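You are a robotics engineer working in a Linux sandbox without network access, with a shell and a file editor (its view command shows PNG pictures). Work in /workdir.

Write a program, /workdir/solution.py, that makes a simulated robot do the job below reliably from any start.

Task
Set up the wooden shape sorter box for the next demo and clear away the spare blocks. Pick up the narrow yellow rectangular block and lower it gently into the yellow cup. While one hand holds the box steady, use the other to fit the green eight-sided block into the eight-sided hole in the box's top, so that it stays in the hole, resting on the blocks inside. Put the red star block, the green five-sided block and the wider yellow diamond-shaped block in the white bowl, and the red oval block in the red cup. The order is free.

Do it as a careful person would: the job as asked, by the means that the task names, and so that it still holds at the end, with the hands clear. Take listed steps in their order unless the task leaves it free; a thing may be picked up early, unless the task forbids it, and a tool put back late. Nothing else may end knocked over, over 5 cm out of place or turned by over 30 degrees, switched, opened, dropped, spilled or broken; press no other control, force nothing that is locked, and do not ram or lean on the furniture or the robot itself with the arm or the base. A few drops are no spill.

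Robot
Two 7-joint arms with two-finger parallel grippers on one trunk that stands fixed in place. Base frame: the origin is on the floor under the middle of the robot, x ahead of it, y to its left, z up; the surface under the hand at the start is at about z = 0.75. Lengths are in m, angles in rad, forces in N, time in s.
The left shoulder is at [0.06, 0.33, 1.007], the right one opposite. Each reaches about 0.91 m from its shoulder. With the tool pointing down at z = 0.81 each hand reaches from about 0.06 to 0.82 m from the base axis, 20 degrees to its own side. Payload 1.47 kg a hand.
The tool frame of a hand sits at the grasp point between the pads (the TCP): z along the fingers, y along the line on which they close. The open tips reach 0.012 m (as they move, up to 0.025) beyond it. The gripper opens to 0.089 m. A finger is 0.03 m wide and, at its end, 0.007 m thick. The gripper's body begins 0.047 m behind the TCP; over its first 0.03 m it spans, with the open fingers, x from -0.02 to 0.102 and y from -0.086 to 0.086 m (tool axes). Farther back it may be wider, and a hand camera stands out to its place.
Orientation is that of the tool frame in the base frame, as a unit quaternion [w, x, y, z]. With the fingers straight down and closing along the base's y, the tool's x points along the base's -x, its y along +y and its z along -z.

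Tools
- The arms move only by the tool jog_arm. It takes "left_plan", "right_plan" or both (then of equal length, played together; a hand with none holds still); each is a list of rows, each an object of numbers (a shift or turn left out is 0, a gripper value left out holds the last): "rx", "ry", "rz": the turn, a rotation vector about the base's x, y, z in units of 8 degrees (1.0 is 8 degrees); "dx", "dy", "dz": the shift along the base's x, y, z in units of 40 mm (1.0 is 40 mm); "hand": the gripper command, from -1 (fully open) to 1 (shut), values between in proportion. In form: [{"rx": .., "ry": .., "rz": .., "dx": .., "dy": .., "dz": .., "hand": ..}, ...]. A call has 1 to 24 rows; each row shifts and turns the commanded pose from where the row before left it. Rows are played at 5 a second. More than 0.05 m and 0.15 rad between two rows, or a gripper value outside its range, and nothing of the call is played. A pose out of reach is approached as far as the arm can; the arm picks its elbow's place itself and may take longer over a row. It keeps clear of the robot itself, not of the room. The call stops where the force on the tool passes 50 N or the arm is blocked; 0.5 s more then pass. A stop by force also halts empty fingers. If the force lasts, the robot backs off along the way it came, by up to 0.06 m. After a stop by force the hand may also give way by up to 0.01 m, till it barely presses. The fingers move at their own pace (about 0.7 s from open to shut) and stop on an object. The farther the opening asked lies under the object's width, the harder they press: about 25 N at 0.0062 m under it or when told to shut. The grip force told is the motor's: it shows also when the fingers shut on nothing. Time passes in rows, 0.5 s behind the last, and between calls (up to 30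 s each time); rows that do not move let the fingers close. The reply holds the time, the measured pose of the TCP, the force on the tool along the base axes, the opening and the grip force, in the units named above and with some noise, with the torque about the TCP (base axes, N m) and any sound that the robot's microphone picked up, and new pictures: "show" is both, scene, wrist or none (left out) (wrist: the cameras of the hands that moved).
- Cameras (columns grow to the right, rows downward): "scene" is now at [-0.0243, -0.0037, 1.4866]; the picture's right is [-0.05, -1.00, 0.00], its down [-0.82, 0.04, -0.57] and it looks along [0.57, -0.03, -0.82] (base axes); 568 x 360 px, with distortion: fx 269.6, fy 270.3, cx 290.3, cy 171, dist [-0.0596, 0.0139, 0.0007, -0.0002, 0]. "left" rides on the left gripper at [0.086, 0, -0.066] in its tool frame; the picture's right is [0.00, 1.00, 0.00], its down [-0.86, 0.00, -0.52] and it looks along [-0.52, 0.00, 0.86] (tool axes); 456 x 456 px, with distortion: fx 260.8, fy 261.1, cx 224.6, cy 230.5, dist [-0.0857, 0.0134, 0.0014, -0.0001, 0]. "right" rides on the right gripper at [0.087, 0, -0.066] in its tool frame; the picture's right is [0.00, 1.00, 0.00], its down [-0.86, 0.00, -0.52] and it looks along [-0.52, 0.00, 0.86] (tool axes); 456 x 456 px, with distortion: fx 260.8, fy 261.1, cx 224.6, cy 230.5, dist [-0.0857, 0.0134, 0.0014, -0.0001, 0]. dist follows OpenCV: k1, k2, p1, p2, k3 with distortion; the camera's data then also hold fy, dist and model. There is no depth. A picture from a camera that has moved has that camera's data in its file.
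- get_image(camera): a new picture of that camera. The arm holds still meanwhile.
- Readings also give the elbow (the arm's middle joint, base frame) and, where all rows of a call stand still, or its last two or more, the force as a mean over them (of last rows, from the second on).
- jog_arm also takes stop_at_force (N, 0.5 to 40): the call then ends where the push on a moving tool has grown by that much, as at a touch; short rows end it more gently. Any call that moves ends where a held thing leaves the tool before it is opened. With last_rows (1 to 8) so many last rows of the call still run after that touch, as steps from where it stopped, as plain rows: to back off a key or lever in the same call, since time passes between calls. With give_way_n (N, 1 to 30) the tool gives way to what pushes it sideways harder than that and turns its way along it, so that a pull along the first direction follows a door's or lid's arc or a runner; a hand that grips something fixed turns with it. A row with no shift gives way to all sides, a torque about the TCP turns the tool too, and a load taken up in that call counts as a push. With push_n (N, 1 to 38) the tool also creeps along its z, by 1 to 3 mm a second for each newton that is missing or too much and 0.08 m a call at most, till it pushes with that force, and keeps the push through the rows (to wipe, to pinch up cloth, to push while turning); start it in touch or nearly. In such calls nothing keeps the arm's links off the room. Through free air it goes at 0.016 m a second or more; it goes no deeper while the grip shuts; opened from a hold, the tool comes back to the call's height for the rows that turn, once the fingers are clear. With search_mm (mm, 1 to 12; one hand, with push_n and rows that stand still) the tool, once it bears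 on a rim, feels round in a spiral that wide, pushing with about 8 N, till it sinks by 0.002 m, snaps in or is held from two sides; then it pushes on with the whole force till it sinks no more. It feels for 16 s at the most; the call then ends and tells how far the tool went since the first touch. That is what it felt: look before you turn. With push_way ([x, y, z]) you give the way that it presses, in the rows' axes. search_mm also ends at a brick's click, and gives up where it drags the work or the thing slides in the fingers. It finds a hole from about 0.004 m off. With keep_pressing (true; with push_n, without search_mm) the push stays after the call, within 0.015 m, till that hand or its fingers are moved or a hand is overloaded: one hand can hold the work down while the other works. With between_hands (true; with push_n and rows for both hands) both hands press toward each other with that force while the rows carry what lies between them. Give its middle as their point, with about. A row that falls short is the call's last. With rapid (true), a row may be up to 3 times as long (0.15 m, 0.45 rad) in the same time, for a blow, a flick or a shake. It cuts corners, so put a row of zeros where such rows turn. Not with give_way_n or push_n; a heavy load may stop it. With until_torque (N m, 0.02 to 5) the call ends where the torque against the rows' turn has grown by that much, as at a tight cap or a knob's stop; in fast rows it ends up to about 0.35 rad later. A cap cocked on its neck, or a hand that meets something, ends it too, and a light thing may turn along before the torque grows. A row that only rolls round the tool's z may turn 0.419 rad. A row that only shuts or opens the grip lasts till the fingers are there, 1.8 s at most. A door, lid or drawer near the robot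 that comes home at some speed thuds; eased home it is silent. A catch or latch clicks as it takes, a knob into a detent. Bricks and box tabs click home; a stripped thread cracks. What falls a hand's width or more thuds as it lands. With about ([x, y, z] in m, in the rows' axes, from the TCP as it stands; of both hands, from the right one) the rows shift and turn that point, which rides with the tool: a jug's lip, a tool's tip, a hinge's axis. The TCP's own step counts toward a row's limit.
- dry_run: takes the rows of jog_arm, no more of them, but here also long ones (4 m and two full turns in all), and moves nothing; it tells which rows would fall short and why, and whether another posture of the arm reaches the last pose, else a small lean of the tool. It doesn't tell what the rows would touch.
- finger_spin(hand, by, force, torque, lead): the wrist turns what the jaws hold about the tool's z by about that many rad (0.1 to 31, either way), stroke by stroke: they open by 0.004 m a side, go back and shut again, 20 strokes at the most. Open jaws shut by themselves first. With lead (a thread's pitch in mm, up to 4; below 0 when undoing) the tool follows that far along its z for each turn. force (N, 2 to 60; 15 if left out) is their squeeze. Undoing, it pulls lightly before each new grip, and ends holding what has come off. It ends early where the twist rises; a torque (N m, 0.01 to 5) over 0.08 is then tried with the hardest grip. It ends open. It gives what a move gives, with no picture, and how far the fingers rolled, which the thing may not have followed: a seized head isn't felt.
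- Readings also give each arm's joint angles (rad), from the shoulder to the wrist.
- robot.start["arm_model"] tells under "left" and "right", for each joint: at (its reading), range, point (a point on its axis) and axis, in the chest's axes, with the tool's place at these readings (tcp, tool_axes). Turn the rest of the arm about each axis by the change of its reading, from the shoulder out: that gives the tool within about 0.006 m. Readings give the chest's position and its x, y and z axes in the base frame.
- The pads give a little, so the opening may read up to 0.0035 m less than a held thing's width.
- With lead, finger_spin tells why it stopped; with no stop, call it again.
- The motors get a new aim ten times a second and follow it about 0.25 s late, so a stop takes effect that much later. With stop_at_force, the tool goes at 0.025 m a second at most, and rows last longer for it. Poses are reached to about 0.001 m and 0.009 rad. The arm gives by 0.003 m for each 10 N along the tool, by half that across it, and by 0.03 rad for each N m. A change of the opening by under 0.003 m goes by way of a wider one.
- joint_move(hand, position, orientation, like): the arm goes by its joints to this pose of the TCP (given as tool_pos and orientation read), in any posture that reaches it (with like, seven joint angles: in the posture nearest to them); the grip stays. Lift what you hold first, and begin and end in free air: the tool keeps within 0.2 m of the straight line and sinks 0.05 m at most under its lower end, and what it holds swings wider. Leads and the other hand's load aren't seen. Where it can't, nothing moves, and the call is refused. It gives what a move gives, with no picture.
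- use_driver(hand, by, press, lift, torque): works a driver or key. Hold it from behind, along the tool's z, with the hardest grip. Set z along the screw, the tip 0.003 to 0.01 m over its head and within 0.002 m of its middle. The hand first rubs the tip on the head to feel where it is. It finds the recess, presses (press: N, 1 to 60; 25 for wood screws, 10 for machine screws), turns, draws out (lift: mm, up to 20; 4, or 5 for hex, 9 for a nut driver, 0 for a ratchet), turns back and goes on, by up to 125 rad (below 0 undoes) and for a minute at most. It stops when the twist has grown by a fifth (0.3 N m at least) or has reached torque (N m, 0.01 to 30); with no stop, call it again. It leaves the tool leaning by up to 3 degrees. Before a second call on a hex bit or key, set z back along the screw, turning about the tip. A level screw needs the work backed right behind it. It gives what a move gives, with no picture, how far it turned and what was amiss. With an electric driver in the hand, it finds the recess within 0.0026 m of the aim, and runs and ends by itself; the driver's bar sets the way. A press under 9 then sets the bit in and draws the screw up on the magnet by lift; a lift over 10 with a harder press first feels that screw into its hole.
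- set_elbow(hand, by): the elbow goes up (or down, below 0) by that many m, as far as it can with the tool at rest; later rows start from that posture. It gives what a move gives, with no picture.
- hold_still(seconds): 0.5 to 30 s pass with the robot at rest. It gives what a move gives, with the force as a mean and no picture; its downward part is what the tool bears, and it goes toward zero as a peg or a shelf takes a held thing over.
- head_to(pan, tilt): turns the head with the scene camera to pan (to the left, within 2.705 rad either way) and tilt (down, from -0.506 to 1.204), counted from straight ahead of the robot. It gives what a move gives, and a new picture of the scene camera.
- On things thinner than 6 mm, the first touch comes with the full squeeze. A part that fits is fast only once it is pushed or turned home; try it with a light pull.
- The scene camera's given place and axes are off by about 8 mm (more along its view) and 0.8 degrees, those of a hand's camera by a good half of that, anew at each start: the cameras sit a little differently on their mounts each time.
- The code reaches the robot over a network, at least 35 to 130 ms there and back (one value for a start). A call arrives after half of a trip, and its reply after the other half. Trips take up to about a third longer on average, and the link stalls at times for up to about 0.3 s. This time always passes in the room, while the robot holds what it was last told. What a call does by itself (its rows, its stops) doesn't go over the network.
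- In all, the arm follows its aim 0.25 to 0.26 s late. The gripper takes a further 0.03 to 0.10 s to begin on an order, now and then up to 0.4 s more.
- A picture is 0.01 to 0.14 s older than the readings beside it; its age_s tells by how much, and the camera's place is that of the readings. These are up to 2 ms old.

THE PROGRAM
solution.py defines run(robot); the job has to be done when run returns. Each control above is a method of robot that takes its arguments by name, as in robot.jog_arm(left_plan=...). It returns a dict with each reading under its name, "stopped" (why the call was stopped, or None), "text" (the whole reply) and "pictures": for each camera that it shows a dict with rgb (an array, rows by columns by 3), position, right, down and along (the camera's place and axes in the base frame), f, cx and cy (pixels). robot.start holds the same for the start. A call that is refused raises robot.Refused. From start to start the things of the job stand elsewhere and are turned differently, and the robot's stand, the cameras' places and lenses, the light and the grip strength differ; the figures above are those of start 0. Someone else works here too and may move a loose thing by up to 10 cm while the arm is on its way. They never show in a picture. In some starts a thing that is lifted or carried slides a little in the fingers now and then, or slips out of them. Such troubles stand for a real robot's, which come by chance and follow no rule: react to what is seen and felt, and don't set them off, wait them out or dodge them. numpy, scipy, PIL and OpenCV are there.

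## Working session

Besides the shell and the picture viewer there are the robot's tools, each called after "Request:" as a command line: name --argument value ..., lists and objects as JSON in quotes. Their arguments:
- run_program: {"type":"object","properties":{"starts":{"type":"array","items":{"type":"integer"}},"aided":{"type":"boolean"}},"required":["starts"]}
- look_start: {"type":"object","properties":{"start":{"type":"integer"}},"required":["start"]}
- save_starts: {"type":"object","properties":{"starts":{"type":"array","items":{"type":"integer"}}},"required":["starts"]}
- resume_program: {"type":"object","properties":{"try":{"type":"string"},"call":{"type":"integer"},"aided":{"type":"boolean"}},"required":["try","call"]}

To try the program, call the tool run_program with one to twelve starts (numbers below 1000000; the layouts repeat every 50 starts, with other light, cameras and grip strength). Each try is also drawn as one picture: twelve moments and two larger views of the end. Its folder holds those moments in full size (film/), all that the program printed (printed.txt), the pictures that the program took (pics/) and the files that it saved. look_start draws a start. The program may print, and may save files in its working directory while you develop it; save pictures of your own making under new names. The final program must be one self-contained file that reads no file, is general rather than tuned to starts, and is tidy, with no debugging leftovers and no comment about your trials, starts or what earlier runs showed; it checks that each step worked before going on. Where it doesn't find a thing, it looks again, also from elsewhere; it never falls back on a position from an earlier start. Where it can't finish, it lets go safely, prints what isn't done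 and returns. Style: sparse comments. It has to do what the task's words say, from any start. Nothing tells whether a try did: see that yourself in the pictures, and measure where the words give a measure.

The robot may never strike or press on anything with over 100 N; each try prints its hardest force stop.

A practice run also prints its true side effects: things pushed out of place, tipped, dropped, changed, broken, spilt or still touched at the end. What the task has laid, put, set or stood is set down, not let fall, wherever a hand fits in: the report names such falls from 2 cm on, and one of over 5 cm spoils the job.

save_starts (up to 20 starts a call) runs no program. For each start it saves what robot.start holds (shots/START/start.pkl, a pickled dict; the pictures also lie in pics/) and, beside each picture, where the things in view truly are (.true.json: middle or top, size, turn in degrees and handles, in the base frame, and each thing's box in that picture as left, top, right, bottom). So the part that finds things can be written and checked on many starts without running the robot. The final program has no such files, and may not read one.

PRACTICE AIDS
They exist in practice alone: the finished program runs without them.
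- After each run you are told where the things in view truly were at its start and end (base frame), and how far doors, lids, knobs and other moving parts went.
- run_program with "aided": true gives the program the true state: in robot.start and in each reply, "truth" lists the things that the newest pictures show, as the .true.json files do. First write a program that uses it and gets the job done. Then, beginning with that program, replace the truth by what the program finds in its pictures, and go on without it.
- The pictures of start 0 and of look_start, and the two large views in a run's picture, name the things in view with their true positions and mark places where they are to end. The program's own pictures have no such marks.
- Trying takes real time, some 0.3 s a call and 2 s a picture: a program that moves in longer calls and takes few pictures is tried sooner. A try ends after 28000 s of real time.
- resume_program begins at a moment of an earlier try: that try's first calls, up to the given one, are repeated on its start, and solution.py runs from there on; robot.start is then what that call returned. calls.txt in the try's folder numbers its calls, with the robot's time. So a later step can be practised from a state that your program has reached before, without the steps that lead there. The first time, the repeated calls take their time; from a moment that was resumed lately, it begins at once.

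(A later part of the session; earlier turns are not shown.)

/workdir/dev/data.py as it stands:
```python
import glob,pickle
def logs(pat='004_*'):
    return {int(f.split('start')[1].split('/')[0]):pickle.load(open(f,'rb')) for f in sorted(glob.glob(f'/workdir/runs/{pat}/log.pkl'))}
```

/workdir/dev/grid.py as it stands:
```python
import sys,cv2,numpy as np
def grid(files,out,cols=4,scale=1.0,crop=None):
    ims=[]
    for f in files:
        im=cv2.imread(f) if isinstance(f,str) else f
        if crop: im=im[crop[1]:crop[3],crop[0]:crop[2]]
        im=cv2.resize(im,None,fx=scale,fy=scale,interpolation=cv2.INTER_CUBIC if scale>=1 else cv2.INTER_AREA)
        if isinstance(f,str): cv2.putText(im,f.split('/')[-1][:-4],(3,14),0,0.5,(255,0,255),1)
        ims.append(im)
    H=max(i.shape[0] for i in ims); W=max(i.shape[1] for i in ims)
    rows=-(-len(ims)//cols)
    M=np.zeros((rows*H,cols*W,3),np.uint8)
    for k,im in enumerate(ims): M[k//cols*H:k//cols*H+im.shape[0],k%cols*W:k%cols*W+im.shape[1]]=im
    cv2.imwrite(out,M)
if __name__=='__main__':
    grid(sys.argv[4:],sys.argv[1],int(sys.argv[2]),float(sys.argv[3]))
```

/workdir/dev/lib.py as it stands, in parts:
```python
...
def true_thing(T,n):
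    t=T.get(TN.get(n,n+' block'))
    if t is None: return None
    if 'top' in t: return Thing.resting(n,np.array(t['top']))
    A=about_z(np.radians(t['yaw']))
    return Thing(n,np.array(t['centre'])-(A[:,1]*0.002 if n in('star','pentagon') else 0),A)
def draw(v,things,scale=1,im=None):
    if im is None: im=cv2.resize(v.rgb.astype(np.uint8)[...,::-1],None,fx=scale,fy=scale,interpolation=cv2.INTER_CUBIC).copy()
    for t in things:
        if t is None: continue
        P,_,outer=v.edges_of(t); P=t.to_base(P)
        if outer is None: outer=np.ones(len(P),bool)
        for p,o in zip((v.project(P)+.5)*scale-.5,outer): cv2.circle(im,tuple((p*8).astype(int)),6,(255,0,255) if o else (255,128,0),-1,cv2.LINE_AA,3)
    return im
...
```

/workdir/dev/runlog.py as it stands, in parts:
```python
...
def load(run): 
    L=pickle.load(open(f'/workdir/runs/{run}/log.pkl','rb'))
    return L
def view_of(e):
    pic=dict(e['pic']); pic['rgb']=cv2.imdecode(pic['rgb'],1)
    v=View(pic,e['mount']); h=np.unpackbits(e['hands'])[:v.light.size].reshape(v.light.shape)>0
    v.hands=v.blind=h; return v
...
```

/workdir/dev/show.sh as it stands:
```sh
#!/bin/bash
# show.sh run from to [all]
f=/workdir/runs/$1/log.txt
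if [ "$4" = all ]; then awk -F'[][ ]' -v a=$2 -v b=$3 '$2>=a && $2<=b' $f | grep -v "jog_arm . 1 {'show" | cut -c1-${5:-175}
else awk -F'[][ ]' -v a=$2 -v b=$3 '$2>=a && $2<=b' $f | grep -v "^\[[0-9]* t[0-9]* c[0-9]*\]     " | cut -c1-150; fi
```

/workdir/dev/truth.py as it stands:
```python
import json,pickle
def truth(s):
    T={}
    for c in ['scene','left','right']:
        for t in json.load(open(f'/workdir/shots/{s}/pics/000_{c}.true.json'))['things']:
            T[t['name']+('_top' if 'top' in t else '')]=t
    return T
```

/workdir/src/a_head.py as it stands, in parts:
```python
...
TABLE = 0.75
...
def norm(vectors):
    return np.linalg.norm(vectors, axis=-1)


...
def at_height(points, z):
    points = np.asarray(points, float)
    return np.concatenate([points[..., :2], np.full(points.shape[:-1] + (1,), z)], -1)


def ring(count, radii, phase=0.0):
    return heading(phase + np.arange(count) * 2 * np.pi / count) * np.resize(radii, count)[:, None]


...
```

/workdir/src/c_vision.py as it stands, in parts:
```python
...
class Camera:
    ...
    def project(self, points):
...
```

```bash
cd /workdir && dev/show.sh 009_start1 0 140 | head -170; cat dev/runlog.py; cat dev/lib.py
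```

```text
[0 t0 c0]  travel left [0.28 0.5  1.1  0.5  0.   0.  ]
[2 t8 c1]  travel right [ 0.28 -0.5   1.1  -0.5   0.    0.  ]
[4 t15 c1] == survey []
[4 t15 c1]  travel left [0.42 0.22 1.12 0.   0.3  0.  ]
[6 t19 c1]  travel left [0.58 0.08 1.12 0.   0.3  0.  ]
[8 t22 c1]  travel left [0.58 0.08 1.1  0.   0.65 0.  ]
[10 t25 c1]  calibrate left True [-1.929  1.004  0.741 -6.846  3.648  5.725]
[10 t25 c4]   see 0 box [0.529 0.042 0.822] s0.86 sp9 ERR [ 0.7 -0.3  0.5] 0 tilt 0/0
[10 t25 c4]   see 0 yellow cup [ 0.685 -0.047  0.78 ] s0.99 sp11 ERR [ 1.  -1.1]
[10 t25 c4]   see 0 red cup [ 0.44  -0.124  0.781] s1.09 sp11 ERR [ 0.8 -0.8]
[10 t25 c4]   see 0 rectangle [0.573 0.067 0.913] s0.60 sp7 ERR [0.5 0.  0. ] -0 tilt 0/0
[10 t25 c4]   see 0 oval [0.687 0.058 0.77 ] s0.82 sp10 ERR [ 1.2 -1.   0. ] 2 tilt 0/0
[10 t25 c4]   see 0 star [0.353 0.113 0.77 ] s0.60 sp9 ERR [ 1.6 -0.3  0. ] 1 tilt 0/0
[10 t25 c4]   see 0 octagon [0.35  0.235 0.77 ] s0.71 sp9 ERR [ 1.7 -0.8  0. ] -5 tilt 0/0
[10 t25 c4]   see 1 box [0.529 0.042 0.822] s0.98 sp8 ERR [0.9 0.1 0.5] 0 tilt 0/0
[10 t25 c4]   see 1 yellow cup [ 0.685 -0.047  0.78 ] s1.02 sp9 ERR [ 1. -1.]
[10 t25 c4]   see 1 red cup [ 0.44  -0.123  0.781] s1.05 sp10 ERR [ 1.5 -0.2]
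[10 t25 c4]   see 1 rectangle [0.572 0.067 0.913] s0.55 sp6 ERR [0.4 0.2 0. ] -0 tilt 0/0
[10 t25 c4]   see 1 oval [0.687 0.058 0.77 ] s0.72 sp9 ERR [ 0.8 -0.9  0. ] 1 tilt 0/0
[10 t25 c4]   see 1 diamond [ 0.528 -0.169  0.77 ] s0.68 sp10 ERR [1.4 0.1 0. ] 1 tilt 0/0
[10 t25 c4]   see 1 star [0.354 0.112 0.77 ] s0.63 sp10 ERR [ 2.4 -0.7  0. ] 0 tilt 0/0
[10 t25 c4]   see 1 octagon [0.351 0.235 0.77 ] s0.60 sp11 ERR [ 2.8 -0.9  0. ] -11 tilt 0/0
[10 t25 c5]   see 2 box [0.529 0.042 0.822] s0.94 sp8 ERR [0.9 0.  0.5] 0 tilt 0/0
[10 t25 c5]   see 2 yellow cup [ 0.685 -0.047  0.78 ] s1.02 sp9 ERR [ 1.2 -0.8]
[10 t25 c5]   see 2 rectangle [0.572 0.067 0.913] s0.53 sp6 ERR [ 0.3 -0.1  0. ] -0 tilt 0/0
[10 t25 c5]   see 2 oval [0.687 0.058 0.77 ] s0.75 sp9 ERR [ 0.8 -0.9  0. ] 0 tilt 0/0
[10 t25 c5]   see 2 star [0.354 0.113 0.77 ] s0.67 sp10 ERR [ 2.  -0.3  0. ] 0 tilt 0/0
[10 t25 c5]   see 2 octagon [0.35  0.234 0.77 ] s0.46 sp11 ERR [ 2.3 -1.6  0. ] -15 tilt 0/0
[10 t25 c5] == survey []
[10 t25 c5]  travel left [0.28 0.5  1.1  0.5  0.   0.  ]
[11 t33 c5]  travel right [ 0.42 -0.24  1.12  0.    0.3   0.  ]
[13 t36 c5]  travel right [ 0.6  -0.26  1.12  0.    0.3   0.  ]
[15 t39 c5]  travel right [ 0.58 -0.2   1.1   0.    0.65  0.  ]
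[17 t42 c5]  calibrate right True [ 0.524 -1.875  4.595 -3.372 -1.72   7.863]
[17 t42 c6]   see 3 box [0.527 0.042 0.822] s1.00 sp10 ERR [-1.  -0.5  0.5] 0 tilt 0/0
[17 t42 c6]   see 3 bowl [ 0.398 -0.396  0.778] s1.12 sp9 ERR [0.8 1.3]
[17 t42 c6]   see 3 yellow cup [ 0.682 -0.046  0.78 ] s1.04 sp10 ERR [-1.5 -0.3]
[17 t42 c6]   see 3 red cup [ 0.438 -0.123  0.781] s1.06 sp9 ERR [-0.9 -0.3]
[17 t42 c6]   see 3 diamond [ 0.526 -0.169  0.77 ] s0.57 sp9 ERR [-0.6  0.3  0. ] 0 tilt 0/0
[17 t42 c6]   see 3 star [0.352 0.112 0.77 ] s0.72 sp11 ERR [-0.2 -1.   0. ] 1 tilt 0/0
[17 t42 c6]   see 3 pentagon [ 0.562 -0.343  0.77 ] s0.75 sp9 ERR [-0.8  0.9  0. ] 0 tilt 0/0
[17 t42 c6]   see 4 box [0.527 0.042 0.822] s1.00 sp10 ERR [-0.6 -0.4  0.5] 0 tilt 0/0
[17 t42 c6]   see 4 bowl [ 0.398 -0.395  0.778] s1.08 sp10 ERR [1.1 2.3]
[17 t42 c6]   see 4 yellow cup [ 0.683 -0.046  0.78 ] s1.05 sp10 ERR [-1.2 -0.2]
[17 t42 c6]   see 4 red cup [ 0.439 -0.123  0.781] s1.10 sp10 ERR [-0.1 -0.3]
[17 t42 c6]   see 4 oval [0.685 0.058 0.77 ] s0.88 sp11 ERR [-1.2 -0.7  0. ] -0 tilt 0/0
[17 t42 c6]   see 4 diamond [ 0.527 -0.169  0.77 ] s0.57 sp9 ERR [-0.3  0.3  0. ] 2 tilt 0/0
[17 t42 c6]   see 4 pentagon [ 0.563 -0.343  0.77 ] s0.73 sp9 ERR [0.  0.9 0. ] -0 tilt 0/0
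[17 t42 c6]   see 5 box [0.528 0.041 0.822] s0.96 sp9 ERR [ 0.1 -0.9  0.5] 0 tilt 0/0
[17 t42 c6]   see 5 bowl [ 0.403 -0.392  0.778] s0.83 sp10 ERR [6.  4.5]
[17 t42 c6]   see 5 yellow cup [ 0.683 -0.046  0.78 ] s1.06 sp9 ERR [-0.6 -0.4]
[17 t42 c6]   see 5 red cup [ 0.439 -0.124  0.781] s1.09 sp9 ERR [ 0.4 -0.7]
[17 t42 c6]   see 5 oval [0.685 0.058 0.77 ] s0.85 sp10 ERR [-0.7 -1.1  0. ] -0 tilt 0/0
[17 t42 c6]   see 5 diamond [ 0.527 -0.169  0.77 ] s0.54 sp9 ERR [ 0.  -0.1  0. ] -0 tilt 0/0
[17 t42 c6]   see 5 pentagon [ 0.563 -0.344  0.77 ] s0.78 sp9 ERR [0.2 0.5 0. ] -0 tilt 0/0
[17 t42 c6] == transfer ['rectangle']
[17 t42 c6] == pick ['rectangle']
[17 t42 c8]  grasp rectangle right [ 0.572  0.067  0.941 -0.56  -0.    -0.   ] cost 4.0 direct True w 0.023
[17 t42 c8]  travel right [ 0.572  0.067  1.026 -0.56   0.     0.   ]
[21 t50 c10]   see 6 box [0.528 0.043 0.822] s0.92 sp6 ERR [0.4 1.2 0.5] 0 tilt 0/0
[21 t50 c10]   see 6 red cup [ 0.44  -0.122  0.781] s1.08 sp8
[21 t50 c10]   see 6 rectangle [0.572 0.068 0.913] s0.58 sp4 ERR [-0.2  1.1  0. ] -1 tilt 0/0
[21 t50 c10]   see 6 oval [0.686 0.06  0.77 ] s0.72 sp6 ERR [-0.5  1.   0. ] -2 tilt 0/0
[21 t50 c10]   see 6 diamond [ 0.528 -0.167  0.77 ] s0.71 sp8 ERR [0.6 2.  0. ] 1 tilt 0/0
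[21 t50 c10]   see 6 octagon [0.348 0.236 0.77 ] s0.56 sp10 ERR [ 0.1 -0.2  0. ] 22 tilt 0/0
[21 t50 c10]  grasp rectangle right [ 0.572  0.068  0.941 -0.574 -0.    -0.   ] cost 2.5 direct True w 0.023
[21 t50 c10]  travel right [ 0.572  0.068  0.971 -0.574  0.     0.   ]
[23 t54 c10]   see 7 box [0.528 0.043 0.822] s0.93 sp5 ERR [0.2 1.2 0.5] 0 tilt 0/0
[23 t54 c10]   see 7 yellow cup [ 0.683 -0.044  0.78 ] s1.04 sp5 ERR [-0.5  1.6]
[23 t54 c10]   see 7 red cup [ 0.44  -0.121  0.781] s1.08 sp7 ERR [0.9 1.5]
[23 t54 c10]   see 7 rectangle [0.572 0.068 0.913] s0.74 sp3 ERR [-0.   0.8  0. ] -0 tilt 0/0
[23 t54 c10]   see 7 oval [0.685 0.06  0.77 ] s0.65 sp5 ERR [-0.7  0.9  0. ] -2 tilt 0/0
[23 t54 c10]   see 7 octagon [0.348 0.235 0.77 ] s0.64 sp9 ERR [ 0.1 -0.8  0. ] 16 tilt 0/0
[23 t54 c10]  grasp rectangle right [ 0.572  0.068  0.941 -0.567 -0.    -0.   ] cost 2.5 direct True w 0.023
[25 t57 c10]  lower (5,) False miss [-0.2  0.9 -0.7 -0.8  3.6  5.2]
[28 t59 c11]   fit  8 s0.65 moved [-1.  -1.1  1.2] [-0.1 -0.4  0. ]
[28 t59 c11]   held rectangle [0.573 0.069 0.913] s0.00 sp3 ERR [-0.3  0.6  0. ] 1 tilt 0/0 [-1.111 -0.004  1.166]
[28 t59 c12]   see 8 box [0.528 0.043 0.822] s1.00 sp4 ERR [0.1 0.8 0.5] 0 tilt 0/0
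[28 t59 c12]   see 8 oval [0.685 0.059 0.77 ] s0.60 sp5 ERR [-0.9  0.5  0. ] -1 tilt 0/0
[29 t62 c12] == set_down ['yellow cup']
[29 t62 c12]  travel right [ 0.684 -0.044  0.921  0.523  0.004  0.012]
[31 t67 c12]   fit  9 s0.59 moved [ 0.9  0.5 -0.1] [-0.2 -1.   0.1]
[31 t67 c12]   held rectangle [ 0.685 -0.043  0.894] s0.00 sp3 ERR [0.2 0.4 0. ] 0 tilt 1/1 [-1.111 -0.004  1.166]
[31 t67 c12]   see 9 yellow cup [ 0.684 -0.046  0.78 ] s1.03 sp4 ERR [0.1 0.1]
[31 t67 c12]   see 9 oval [0.686 0.059 0.77 ] s0.75 sp5 ERR [-0.4 -0.3  0. ] -0 tilt 0/0
[31 t67 c12]   see 9 pentagon [ 0.563 -0.344  0.77 ] s0.76 sp9 ERR [0.2 0.8 0. ] -1 tilt 0/0
[31 t67 c12]  travel right [ 0.683 -0.046  0.879  0.525  0.017  0.025]
[33 t69 c13]   fit  10 s0.48 moved [ 0.6 -0.3 -0.4] [ 0.2  0.4 -0.3]
[33 t69 c13]   held rectangle [ 0.686 -0.045  0.852] s0.00 sp3 ERR [1.4 0.4 0.6] 0 tilt 1/2 [-1.111 -0.004  1.166]
[33 t69 c13]   see 10 yellow cup [ 0.684 -0.046  0.78 ] s1.02 sp4 ERR [0.3 0.1]
[33 t69 c13]   see 10 oval [0.686 0.058 0.77 ] s0.77 sp4 ERR [-0.2 -0.6  0. ] -0 tilt 0/0
[35 t74 c13]  lower (4,) False miss [-0.3  0.2 -0.6 -2.4  3.1 -1.8]
[37 t77 c13]  lower (3, 0.0015) True miss [-0.2  0.4  8.9 -4.4 -5.6  0. ]
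[40 t80 c13]  travel right [ 0.63  -0.071  0.949  0.427  0.273  0.124]
[42 t83 c13]   see 11 red cup [ 0.439 -0.124  0.781] s1.10 sp7 ERR [ 0.4 -0.6]
[42 t83 c13]   see 11 pentagon [ 0.563 -0.344  0.77 ] s0.74 sp8 ERR [0.4 0.7 0. ] 0 tilt 0/0
[42 t83 c13]  in_goal 11 rectangle [ 0.684 -0.044  0.774] s0.82 sp5 ERR [-0.1 -0.4  0. ] 1 tilt 0/0
[42 t83 c13] == transfer ['oval']
[42 t83 c13] == pick ['oval']
[42 t83 c16]  grasp oval left [ 0.686  0.06   0.798  1.146 -0.082 -0.182] cost 5.9 direct True w 0.0297
[42 t83 c16]  travel right [ 0.28 -0.5   1.1  -0.5   0.    0.  ]
[43 t91 c16]  travel left [ 0.686  0.06   0.883  1.146 -0.082 -0.182]
[47 t99 c17]   see 12 oval [0.687 0.059 0.77 ] s0.62 sp4 ERR [0.6 0.1 0. ] 0 tilt 0/0
[47 t99 c17]   see 12 diamond [ 0.529 -0.166  0.77 ] s0.74 sp8 ERR [1.6 2.9 0. ] 0 tilt 0/0
[47 t99 c17]  grasp oval left [ 0.687  0.061  0.798  1.153 -0.081 -0.183] cost 4.0 direct True w 0.0297
[47 t99 c17]  travel left [ 0.687  0.061  0.828  1.153 -0.081 -0.183]
[49 t102 c17]   see 13 bowl [ 0.414 -0.374  0.778] s0.80 sp12 ERR [17.  22.8]
[49 t102 c17]   see 13 yellow cup [ 0.685 -0.045  0.78 ] s1.00 sp4 ERR [0.5 0.4]
[49 t102 c17]   see 13 oval [0.687 0.059 0.77 ] s0.61 sp3 ERR [0.7 0.2 0. ] 0 tilt 0/0
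[49 t102 c17]  grasp oval left [ 0.687  0.061  0.798  1.158 -0.08  -0.183] cost 4.0 direct True w 0.0297
[51 t104 c17]  lower (5,) False miss [-0.   0.4 -0.1  3.7 -0.5  3.2]
[54 t107 c17]   fit  14 s0.47 moved [-0.4  0.2  0.3] [-0.2  0.1  0.4]
[54 t107 c17]   held oval [0.687 0.059 0.77 ] s0.00 sp3 ERR [ 0.8 -0.1  0. ] -0 tilt 0/0 [-0.211  0.006  0.24 ]
[55 t109 c18] == set_down ['red cup']
[55 t109 c18]  travel left [ 0.441 -0.125  0.924 -0.774 -0.137  0.144]
[57 t115 c18]   fit  15 s0.59 moved [-0.3 -0.3 -0.3] [-0.8 -0.  -0.4]
[57 t115 c18]   held oval [ 0.441 -0.123  0.896] s0.00 sp3 ERR [-0.4 -0.  -0.2] -0 tilt 1/0 [-0.211  0.006  0.24 ]
[57 t115 c18]   see 15 red cup [ 0.439 -0.123  0.781] s1.00 sp4 ERR [ 0.2 -0.4]
[57 t115 c18]  travel left [ 0.441 -0.125  0.882 -0.782 -0.127  0.153]
[59 t118 c19]   fit  16 s0.47 moved [0.4 0.  0.4] [0.2 0.1 0.1]
[59 t118 c19]   held oval [ 0.439 -0.123  0.855] s0.00 sp3 ERR [ 0.6 -0.3 -0.4] -0 tilt 0/1 [-0.211  0.006  0.24 ]
[59 t118 c19]   see 16 red cup [ 0.439 -0.124  0.781] s1.00 sp4 ERR [ 0.3 -0.7]
[61 t122 c19]  lower (4,) False miss [-0.3 -0.6 -1.6  4.6  2.   1.3]
[63 t126 c19]  lower (3, 0.0015) True miss [-0.6 -0.4  8.   4.6  2.   1.3]
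[66 t129 c19]  travel left [ 0.401 -0.078  0.952 -0.874  0.192 -0.23 ]
[68 t132 c19]   see 17 diamond [ 0.527 -0.169  0.77 ] s0.59 sp6 ERR [-0.4 -0.2  0. ] 0 tilt 0/0
[68 t132 c19]  in_goal 17 oval [ 0.438 -0.125  0.774] s0.67 sp5 ERR [0.  0.2 0. ] -0 tilt 0/0
[68 t132 c19] == transfer ['diamond']
[68 t132 c19] == pick ['diamond']
[68 t132 c21]  grasp diamond right [ 0.528 -0.169  0.798  0.374 -0.186 -0.073] cost 1.8 direct True w 0.0302
[68 t132 c21]  travel left [0.28 0.5  1.1  0.5  0.   0.  ]
[69 t139 c21]  travel right [ 0.528 -0.169  0.883  0.374 -0.186 -0.073]
[73 t146 c21]   see 18 bowl [ 0.399 -0.395  0.778] s0.73 sp7 ERR [2.2 1.7]
[73 t146 c21]   see 18 diamond [ 0.527 -0.169  0.77 ] s0.72 sp4 ERR [-0.5 -0.2  0. ] -0 tilt 0/0
[73 t146 c21]   see 18 pentagon [ 0.562 -0.344  0.77 ] s0.75 sp5 ERR [-0.5  0.1  0. ] -2 tilt 0/0
[73 t146 c23]  grasp diamond right [ 0.528 -0.169  0.798  0.372 -0.186 -0.073] cost 0.3 direct True w 0.0302
[73 t146 c23]  travel right [ 0.528 -0.169  0.828  0.372 -0.186 -0.073]
[75 t150 c23]   see 19 red cup [ 0.438 -0.124  0.781] s1.11 sp4 ERR [0.4 0.2]
[75 t150 c23]   see 19 diamond [ 0.527 -0.169  0.77 ] s0.64 sp3 ERR [0.3 0.2 0. ] 0 tilt 0/0
[75 t150 c24]  grasp diamond right [ 0.529 -0.168  0.798  0.375 -0.186 -0.073] cost 0.3 direct True w 0.0302
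[77 t153 c24]  lower (5,) False miss [ 0.6 -0.6 -0.4 -8.7 -2.4  1.6]
[80 t156 c24]   fit  20 s0.64 moved [-0.6  0.5  0.2] [0.2 0.  1.3]
[80 t156 c24]   held diamond [ 0.527 -0.169  0.77 ] s0.00 sp3 ERR [-0.2  0.6  0. ] -1 tilt 0/0 [-1.16  -0.006  1.242]
[81 t157 c24] == set_down ['bowl']
[81 t157 c24]  travel right [ 0.421 -0.378  0.928  0.44  -0.184 -0.084]
[83 t162 c24]   fit  21 s0.69 moved [-0.1  0.3 -0.2] [ 0.4 -0.1  0.2]
[83 t162 c24]   held diamond [ 0.418 -0.38   0.9  ] s0.00 sp3 ERR [ 0.1  0.3 -0.2] -1 tilt 1/0 [-1.16  -0.006  1.242]
[83 t162 c24]   see 21 bowl [ 0.398 -0.396  0.778] s1.12 sp5 ERR [0.9 0.5]
[83 t162 c25]  travel right [ 0.419 -0.379  0.885  0.443 -0.178 -0.09 ]
[85 t164 c25]   fit  22 s0.74 moved [-0.4  0.   0.3] [ 0.  -0.1  0.1]
[85 t164 c25]   held diamond [ 0.417 -0.381  0.858] s0.00 sp3 ERR [-1.   0.5 -0.3] -1 tilt 0/0 [-1.16  -0.006  1.242]
[85 t164 c25]   see 22 bowl [ 0.398 -0.396  0.778] s1.09 sp4 ERR [0.8 0.7]
[87 t169 c25]  lower (4,) False miss [-0.9 -0.9 -0.3 -1.2 -1.   1.9]
[89 t172 c25]  lower (3, 0.0015) True miss [ 0.  -0.6  7.1 -1.2 -0.5 -0. ]
[92 t176 c25]  travel right [ 0.339 -0.385  0.946 -0.194  0.294 -0.058]
[94 t179 c25]  in_goal 23 diamond [ 0.402 -0.387  0.78 ] s0.93 sp5 ERR [-0.6  0.8  3. ] 0 tilt 0/0
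[94 t179 c25] == transfer ['star']
[94 t179 c25] == pick ['star']
[94 t179 c28]  grasp star right [ 0.351  0.114  0.798  0.785 -0.142 -0.141] cost 5.5 direct True w 0.0373
[94 t179 c28]  travel right [ 0.351  0.114  0.883  0.785 -0.142 -0.141]
[98 t189 c29]   see 24 star [0.352 0.113 0.77 ] s0.66 sp4 ERR [ 0.  -0.3  0. ] 1 tilt 0/0
[98 t189 c29]   see 24 octagon [0.348 0.235 0.77 ] s0.45 sp4 ERR [-0.4 -1.   0. ] 1 tilt 0/0
[98 t189 c29]  grasp star right [ 0.352  0.115  0.798  0.78  -0.142 -0.141] cost 4.0 direct True w 0.0373
[98 t189 c29]  travel right [ 0.352  0.115  0.828  0.78  -0.142 -0.141]
[100 t192 c29]   see 25 star [0.352 0.113 0.77 ] s0.61 sp3 ERR [ 0.  -0.4  0. ] 1 tilt 0/0
[100 t192 c30]  grasp star right [ 0.352  0.115  0.798  0.786 -0.141 -0.141] cost 4.0 direct True w 0.0373
[102 t195 c30]  lower (5,) False miss [-0.4  0.6  0.1  2.1 -1.4 -0.3]
[105 t197 c30]   fit  26 s0.56 moved [ 0.3 -0.6 -0.7] [-0.4 -0.6 -0.3]
[105 t197 c30]   held star [0.351 0.113 0.77 ] s0.00 sp3 ERR [-0.7 -0.3  0. ] -1 tilt 1/0 [-0.421  0.008  0.455]
[106 t199 c30] == set_down ['bowl']
from lib import *
def load(run): 
    L=pickle.load(open(f'/workdir/runs/{run}/log.pkl','rb'))
    return L
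def view_of(e):
    pic=dict(e['pic']); pic['rgb']=cv2.imdecode(pic['rgb'],1)
    v=View(pic,e['mount']); h=np.unpackbits(e['hands'])[:v.light.size].reshape(v.light.shape)>0
    v.hands=v.blind=h; return v
def things(ps): return [Thing(*p) for p in ps if p]
def sheet(run,ids,out='/tmp/s.png',scale=1,cols=3,what='after',crop=None):
    L=load(run); ims=[]
    for i in ids:
        e=L[i]; v=view_of(e); ts=things(e[what]) if what else []
        if what and e['inhand']: ts+=things([e['inhand'][1]])
        im=draw(v,ts,scale)
        if crop: im=im[crop[1]*scale:crop[3]*scale,crop[0]*scale:crop[2]*scale].copy()
        cv2.putText(im,f"{i} n{e['n']}",(5,15),0,0.5,(255,0,0),1); ims.append(im)
    while len(ims)%cols: ims.append(ims[0]*0)
    cv2.imwrite(out,np.vstack([np.hstack(ims[k:k+cols]) for k in range(0,len(ims),cols)]))
if __name__=='__main__':
    sheet(sys.argv[1],[int(x) for x in sys.argv[2:] if x.isdigit()],what=None if 'raw' in sys.argv else 'after')
import glob,sys,pickle,time,json
sys.path.insert(0,'/workdir/dev')
for f in sorted(glob.glob('/workdir/src/[a-y]_*.py')): exec(compile(open(f).read(),f,'exec'))
from data import logs
from grid import grid
from truth import truth
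np.set_printoptions(precision=2,suppress=True,linewidth=170)
TN={'box':'shape sorter box','yellow cup':'cup yellow_top','red cup':'cup red_top','bowl':'bowl_top'}
def true_thing(T,n):
    t=T.get(TN.get(n,n+' block'))
    if t is None: return None
    if 'top' in t: return Thing.resting(n,np.array(t['top']))
    A=about_z(np.radians(t['yaw']))
    return Thing(n,np.array(t['centre'])-(A[:,1]*0.002 if n in('star','pentagon') else 0),A)
def draw(v,things,scale=1,im=None):
    if im is None: im=cv2.resize(v.rgb.astype(np.uint8)[...,::-1],None,fx=scale,fy=scale,interpolation=cv2.INTER_CUBIC).copy()
    for t in things:
        if t is None: continue
        P,_,outer=v.edges_of(t); P=t.to_base(P)
        if outer is None: outer=np.ones(len(P),bool)
        for p,o in zip((v.project(P)+.5)*scale-.5,outer): cv2.circle(im,tuple((p*8).astype(int)),6,(255,0,255) if o else (255,128,0),-1,cv2.LINE_AA,3)
    return im
def mask_line(im,m,scale=1,col=(0,255,0)):
    for c in cv2.findContours(m.astype(np.uint8),cv2.RETR_LIST,cv2.CHAIN_APPROX_SIMPLE)[0]: cv2.polylines(im,[(c*scale).astype(np.int32)],True,col)
    return im
def err(a,b):
    e=(a.centre-b.centre)[:2]*1000
    p=a.shape.period or (2*np.pi if a.name=='box' else 0)
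    return np.r_[e,np.degrees(wrap(bearing(a.axes[:,0])-bearing(b.axes[:,0]),p)) if p else 0]
class Fake:
    def __init__(s,start): s.start=start
    def jog_arm(s,**k): return s.start
def hand_at(e,h=None):
    return Hand(Fake(dict(e['state'],pictures={e['cam']:e['pic']})),h or e['cam'])
```

View /workdir/start0/pics/000_scene.png

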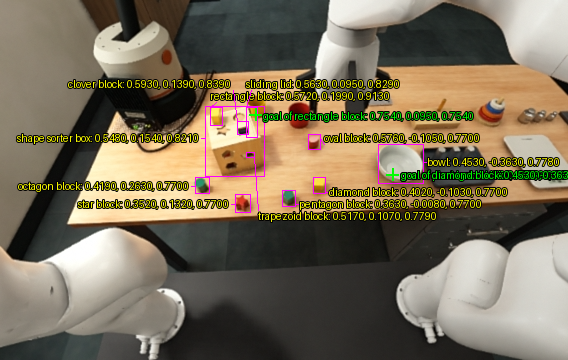

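```bash
cd /workdir && dev/show.sh 009_start1 106 260 | grep -E "bowl|PRINT|==" | head -50; cat > /tmp/b.py <<'E'
import sys; sys.path.insert(0,'/workdir/dev')
from runlog import *
L=load('009_start1'); ims=[]
for i in (5,13,18,30,32,33):
    e=L[i]; v=view_of(e); t=true_thing(e['all'],'bowl')
    c=v.project(t.centre); s=5
    im=draw(v,[],s)
    for r,z in ((0.069,0.056),(0.064,0.036),(0.056,0.02),(0.045,0.008),(0.033,0.0)):
        for p in (v.project(at_height(ring(24,r)+t.centre[:2],TABLE+z))+.5)*s: cv2.circle(im,tuple(p.astype(int)),1,(255,0,255),-1)
    im=cv2.copyMakeBorder(im,300,300,300,300,0)
    x,y=(c*s).astype(int)+300
    im=im[y-250:y+250,x-250:x+250].copy()
    d=v.origin-t.centre
    cv2.putText(im,f"{i} elev {np.degrees(np.arctan2(d[2],norm(d[:2]))):.0f} d{norm(d):.2f}",(5,15),0,0.5,(255,0,0),1); ims.append(im)
cv2.imwrite('/tmp/s.png',np.vstack([np.hstack(ims[:3]),np.hstack(ims[3:])]))
E
OMP_NUM_THREADS=1 python /tmp/b.py
```

```text
[106 t199 c30] == set_down ['bowl']
[109 t206 c31]   see 27 bowl [ 0.398 -0.396  0.778] s1.08 sp4 ERR [ 0.  -0.4]
[111 t209 c32]   see 28 bowl [ 0.398 -0.396  0.778] s1.02 sp3 ERR [ 0.2 -0.3]
[119 t225 c32] == transfer ['pentagon']
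[119 t225 c32] == pick ['pentagon']
[123 t233 c35]   see 30 bowl LOST
[125 t238 c36]   see 31 bowl [ 0.397 -0.399  0.778] s1.06 sp7 ERR [0.3 0.9]
[127 t242 c36]   see 32 bowl [ 0.395 -0.399  0.778] s0.68 sp6 ERR [-1.9  1.3]
[129 t244 c36]   see 33 bowl LOST
[131 t249 c37]   see 34 bowl [ 0.397 -0.399  0.778] s1.07 sp7 ERR [0.3 0.9]
[133 t253 c37]   see 35 bowl [ 0.395 -0.399  0.778] s0.70 sp6 ERR [-2.2  1.3]
[135 t255 c37]   see 36 bowl LOST
[137 t260 c38]   see 37 bowl [ 0.398 -0.399  0.778] s1.08 sp7 ERR [0.5 1.1]
[139 t264 c38]   see 38 bowl [ 0.394 -0.399  0.778] s0.71 sp6 ERR [-2.7  1. ]
[141 t267 c39]   see 39 bowl LOST
[143 t272 c39]   see 40 bowl [ 0.397 -0.399  0.778] s1.06 sp7 ERR [0.3 1. ]
[145 t276 c40]   see 41 bowl [ 0.395 -0.399  0.778] s0.70 sp6 ERR [-2.4  0.8]
[147 t279 c40]   see 42 bowl LOST
[149 t283 c41]   see 43 bowl [ 0.397 -0.399  0.778] s1.06 sp7 ERR [0.5 1.2]
[151 t288 c41]   see 44 bowl LOST
[153 t293 c42]   see 45 bowl [ 0.397 -0.399  0.778] s1.05 sp7 ERR [0.5 0.9]
[153 t293 c42] PRINT pentagon: the target did not keep still.
[153 t293 c42] == regroup []
[154 t295 c42] == pick ['pentagon']
[156 t300 c43]   see 46 bowl LOST
[158 t305 c43]   see 47 bowl [ 0.397 -0.399  0.778] s1.07 sp7 ERR [0.3 1.1]
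[160 t310 c44]   see 48 bowl LOST
[162 t314 c44]   see 49 bowl [ 0.397 -0.399  0.778] s1.07 sp7 ERR [0.4 1. ]
[164 t319 c45]   see 50 bowl LOST
[166 t324 c45]   see 51 bowl [ 0.397 -0.399  0.778] s1.06 sp7 ERR [0.3 0.7]
[168 t328 c46]   see 52 bowl LOST
[170 t333 c46]   see 53 bowl [ 0.397 -0.399  0.778] s1.08 sp7 ERR [0.3 1.1]
[172 t337 c46]   see 54 bowl [ 0.395 -0.398  0.778] s0.69 sp6 ERR [-1.6  1.6]
[174 t339 c47]   see 55 bowl LOST
[176 t344 c47]   see 56 bowl [ 0.397 -0.399  0.778] s1.07 sp7 ERR [0.5 1.1]
[178 t349 c47]   see 57 bowl [ 0.395 -0.399  0.778] s0.71 sp6 ERR [-2.5  0.6]
[180 t351 c48]   see 58 bowl LOST
[182 t356 c48]   see 59 bowl [ 0.397 -0.399  0.778] s1.07 sp7 ERR [0.4 1.2]
[184 t361 c49]   see 60 bowl [ 0.395 -0.399  0.778] s0.70 sp6 ERR [-2.3  1.1]
[186 t363 c49]   see 61 bowl LOST
[188 t368 c49]   see 62 bowl [ 0.398 -0.399  0.778] s1.06 sp7 ERR [0.5 1.2]
[188 t368 c49] PRINT pentagon: the target did not keep still.
[188 t368 c49] == regroup []
[189 t370 c49] == pick ['pentagon']
[191 t374 c50]   see 63 bowl LOST
[193 t379 c50]   see 64 bowl [ 0.397 -0.399  0.778] s1.06 sp7 ERR [0.3 1.2]
[195 t384 c51]   see 65 bowl LOST
[197 t388 c51]   see 66 bowl [ 0.397 -0.399  0.778] s1.08 sp7 ERR [0.4 1.1]
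[199 t393 c51]   see 67 bowl LOST
[201 t397 c52]   see 68 bowl [ 0.397 -0.399  0.778] s1.08 sp7 ERR [0.3 1.2]
```

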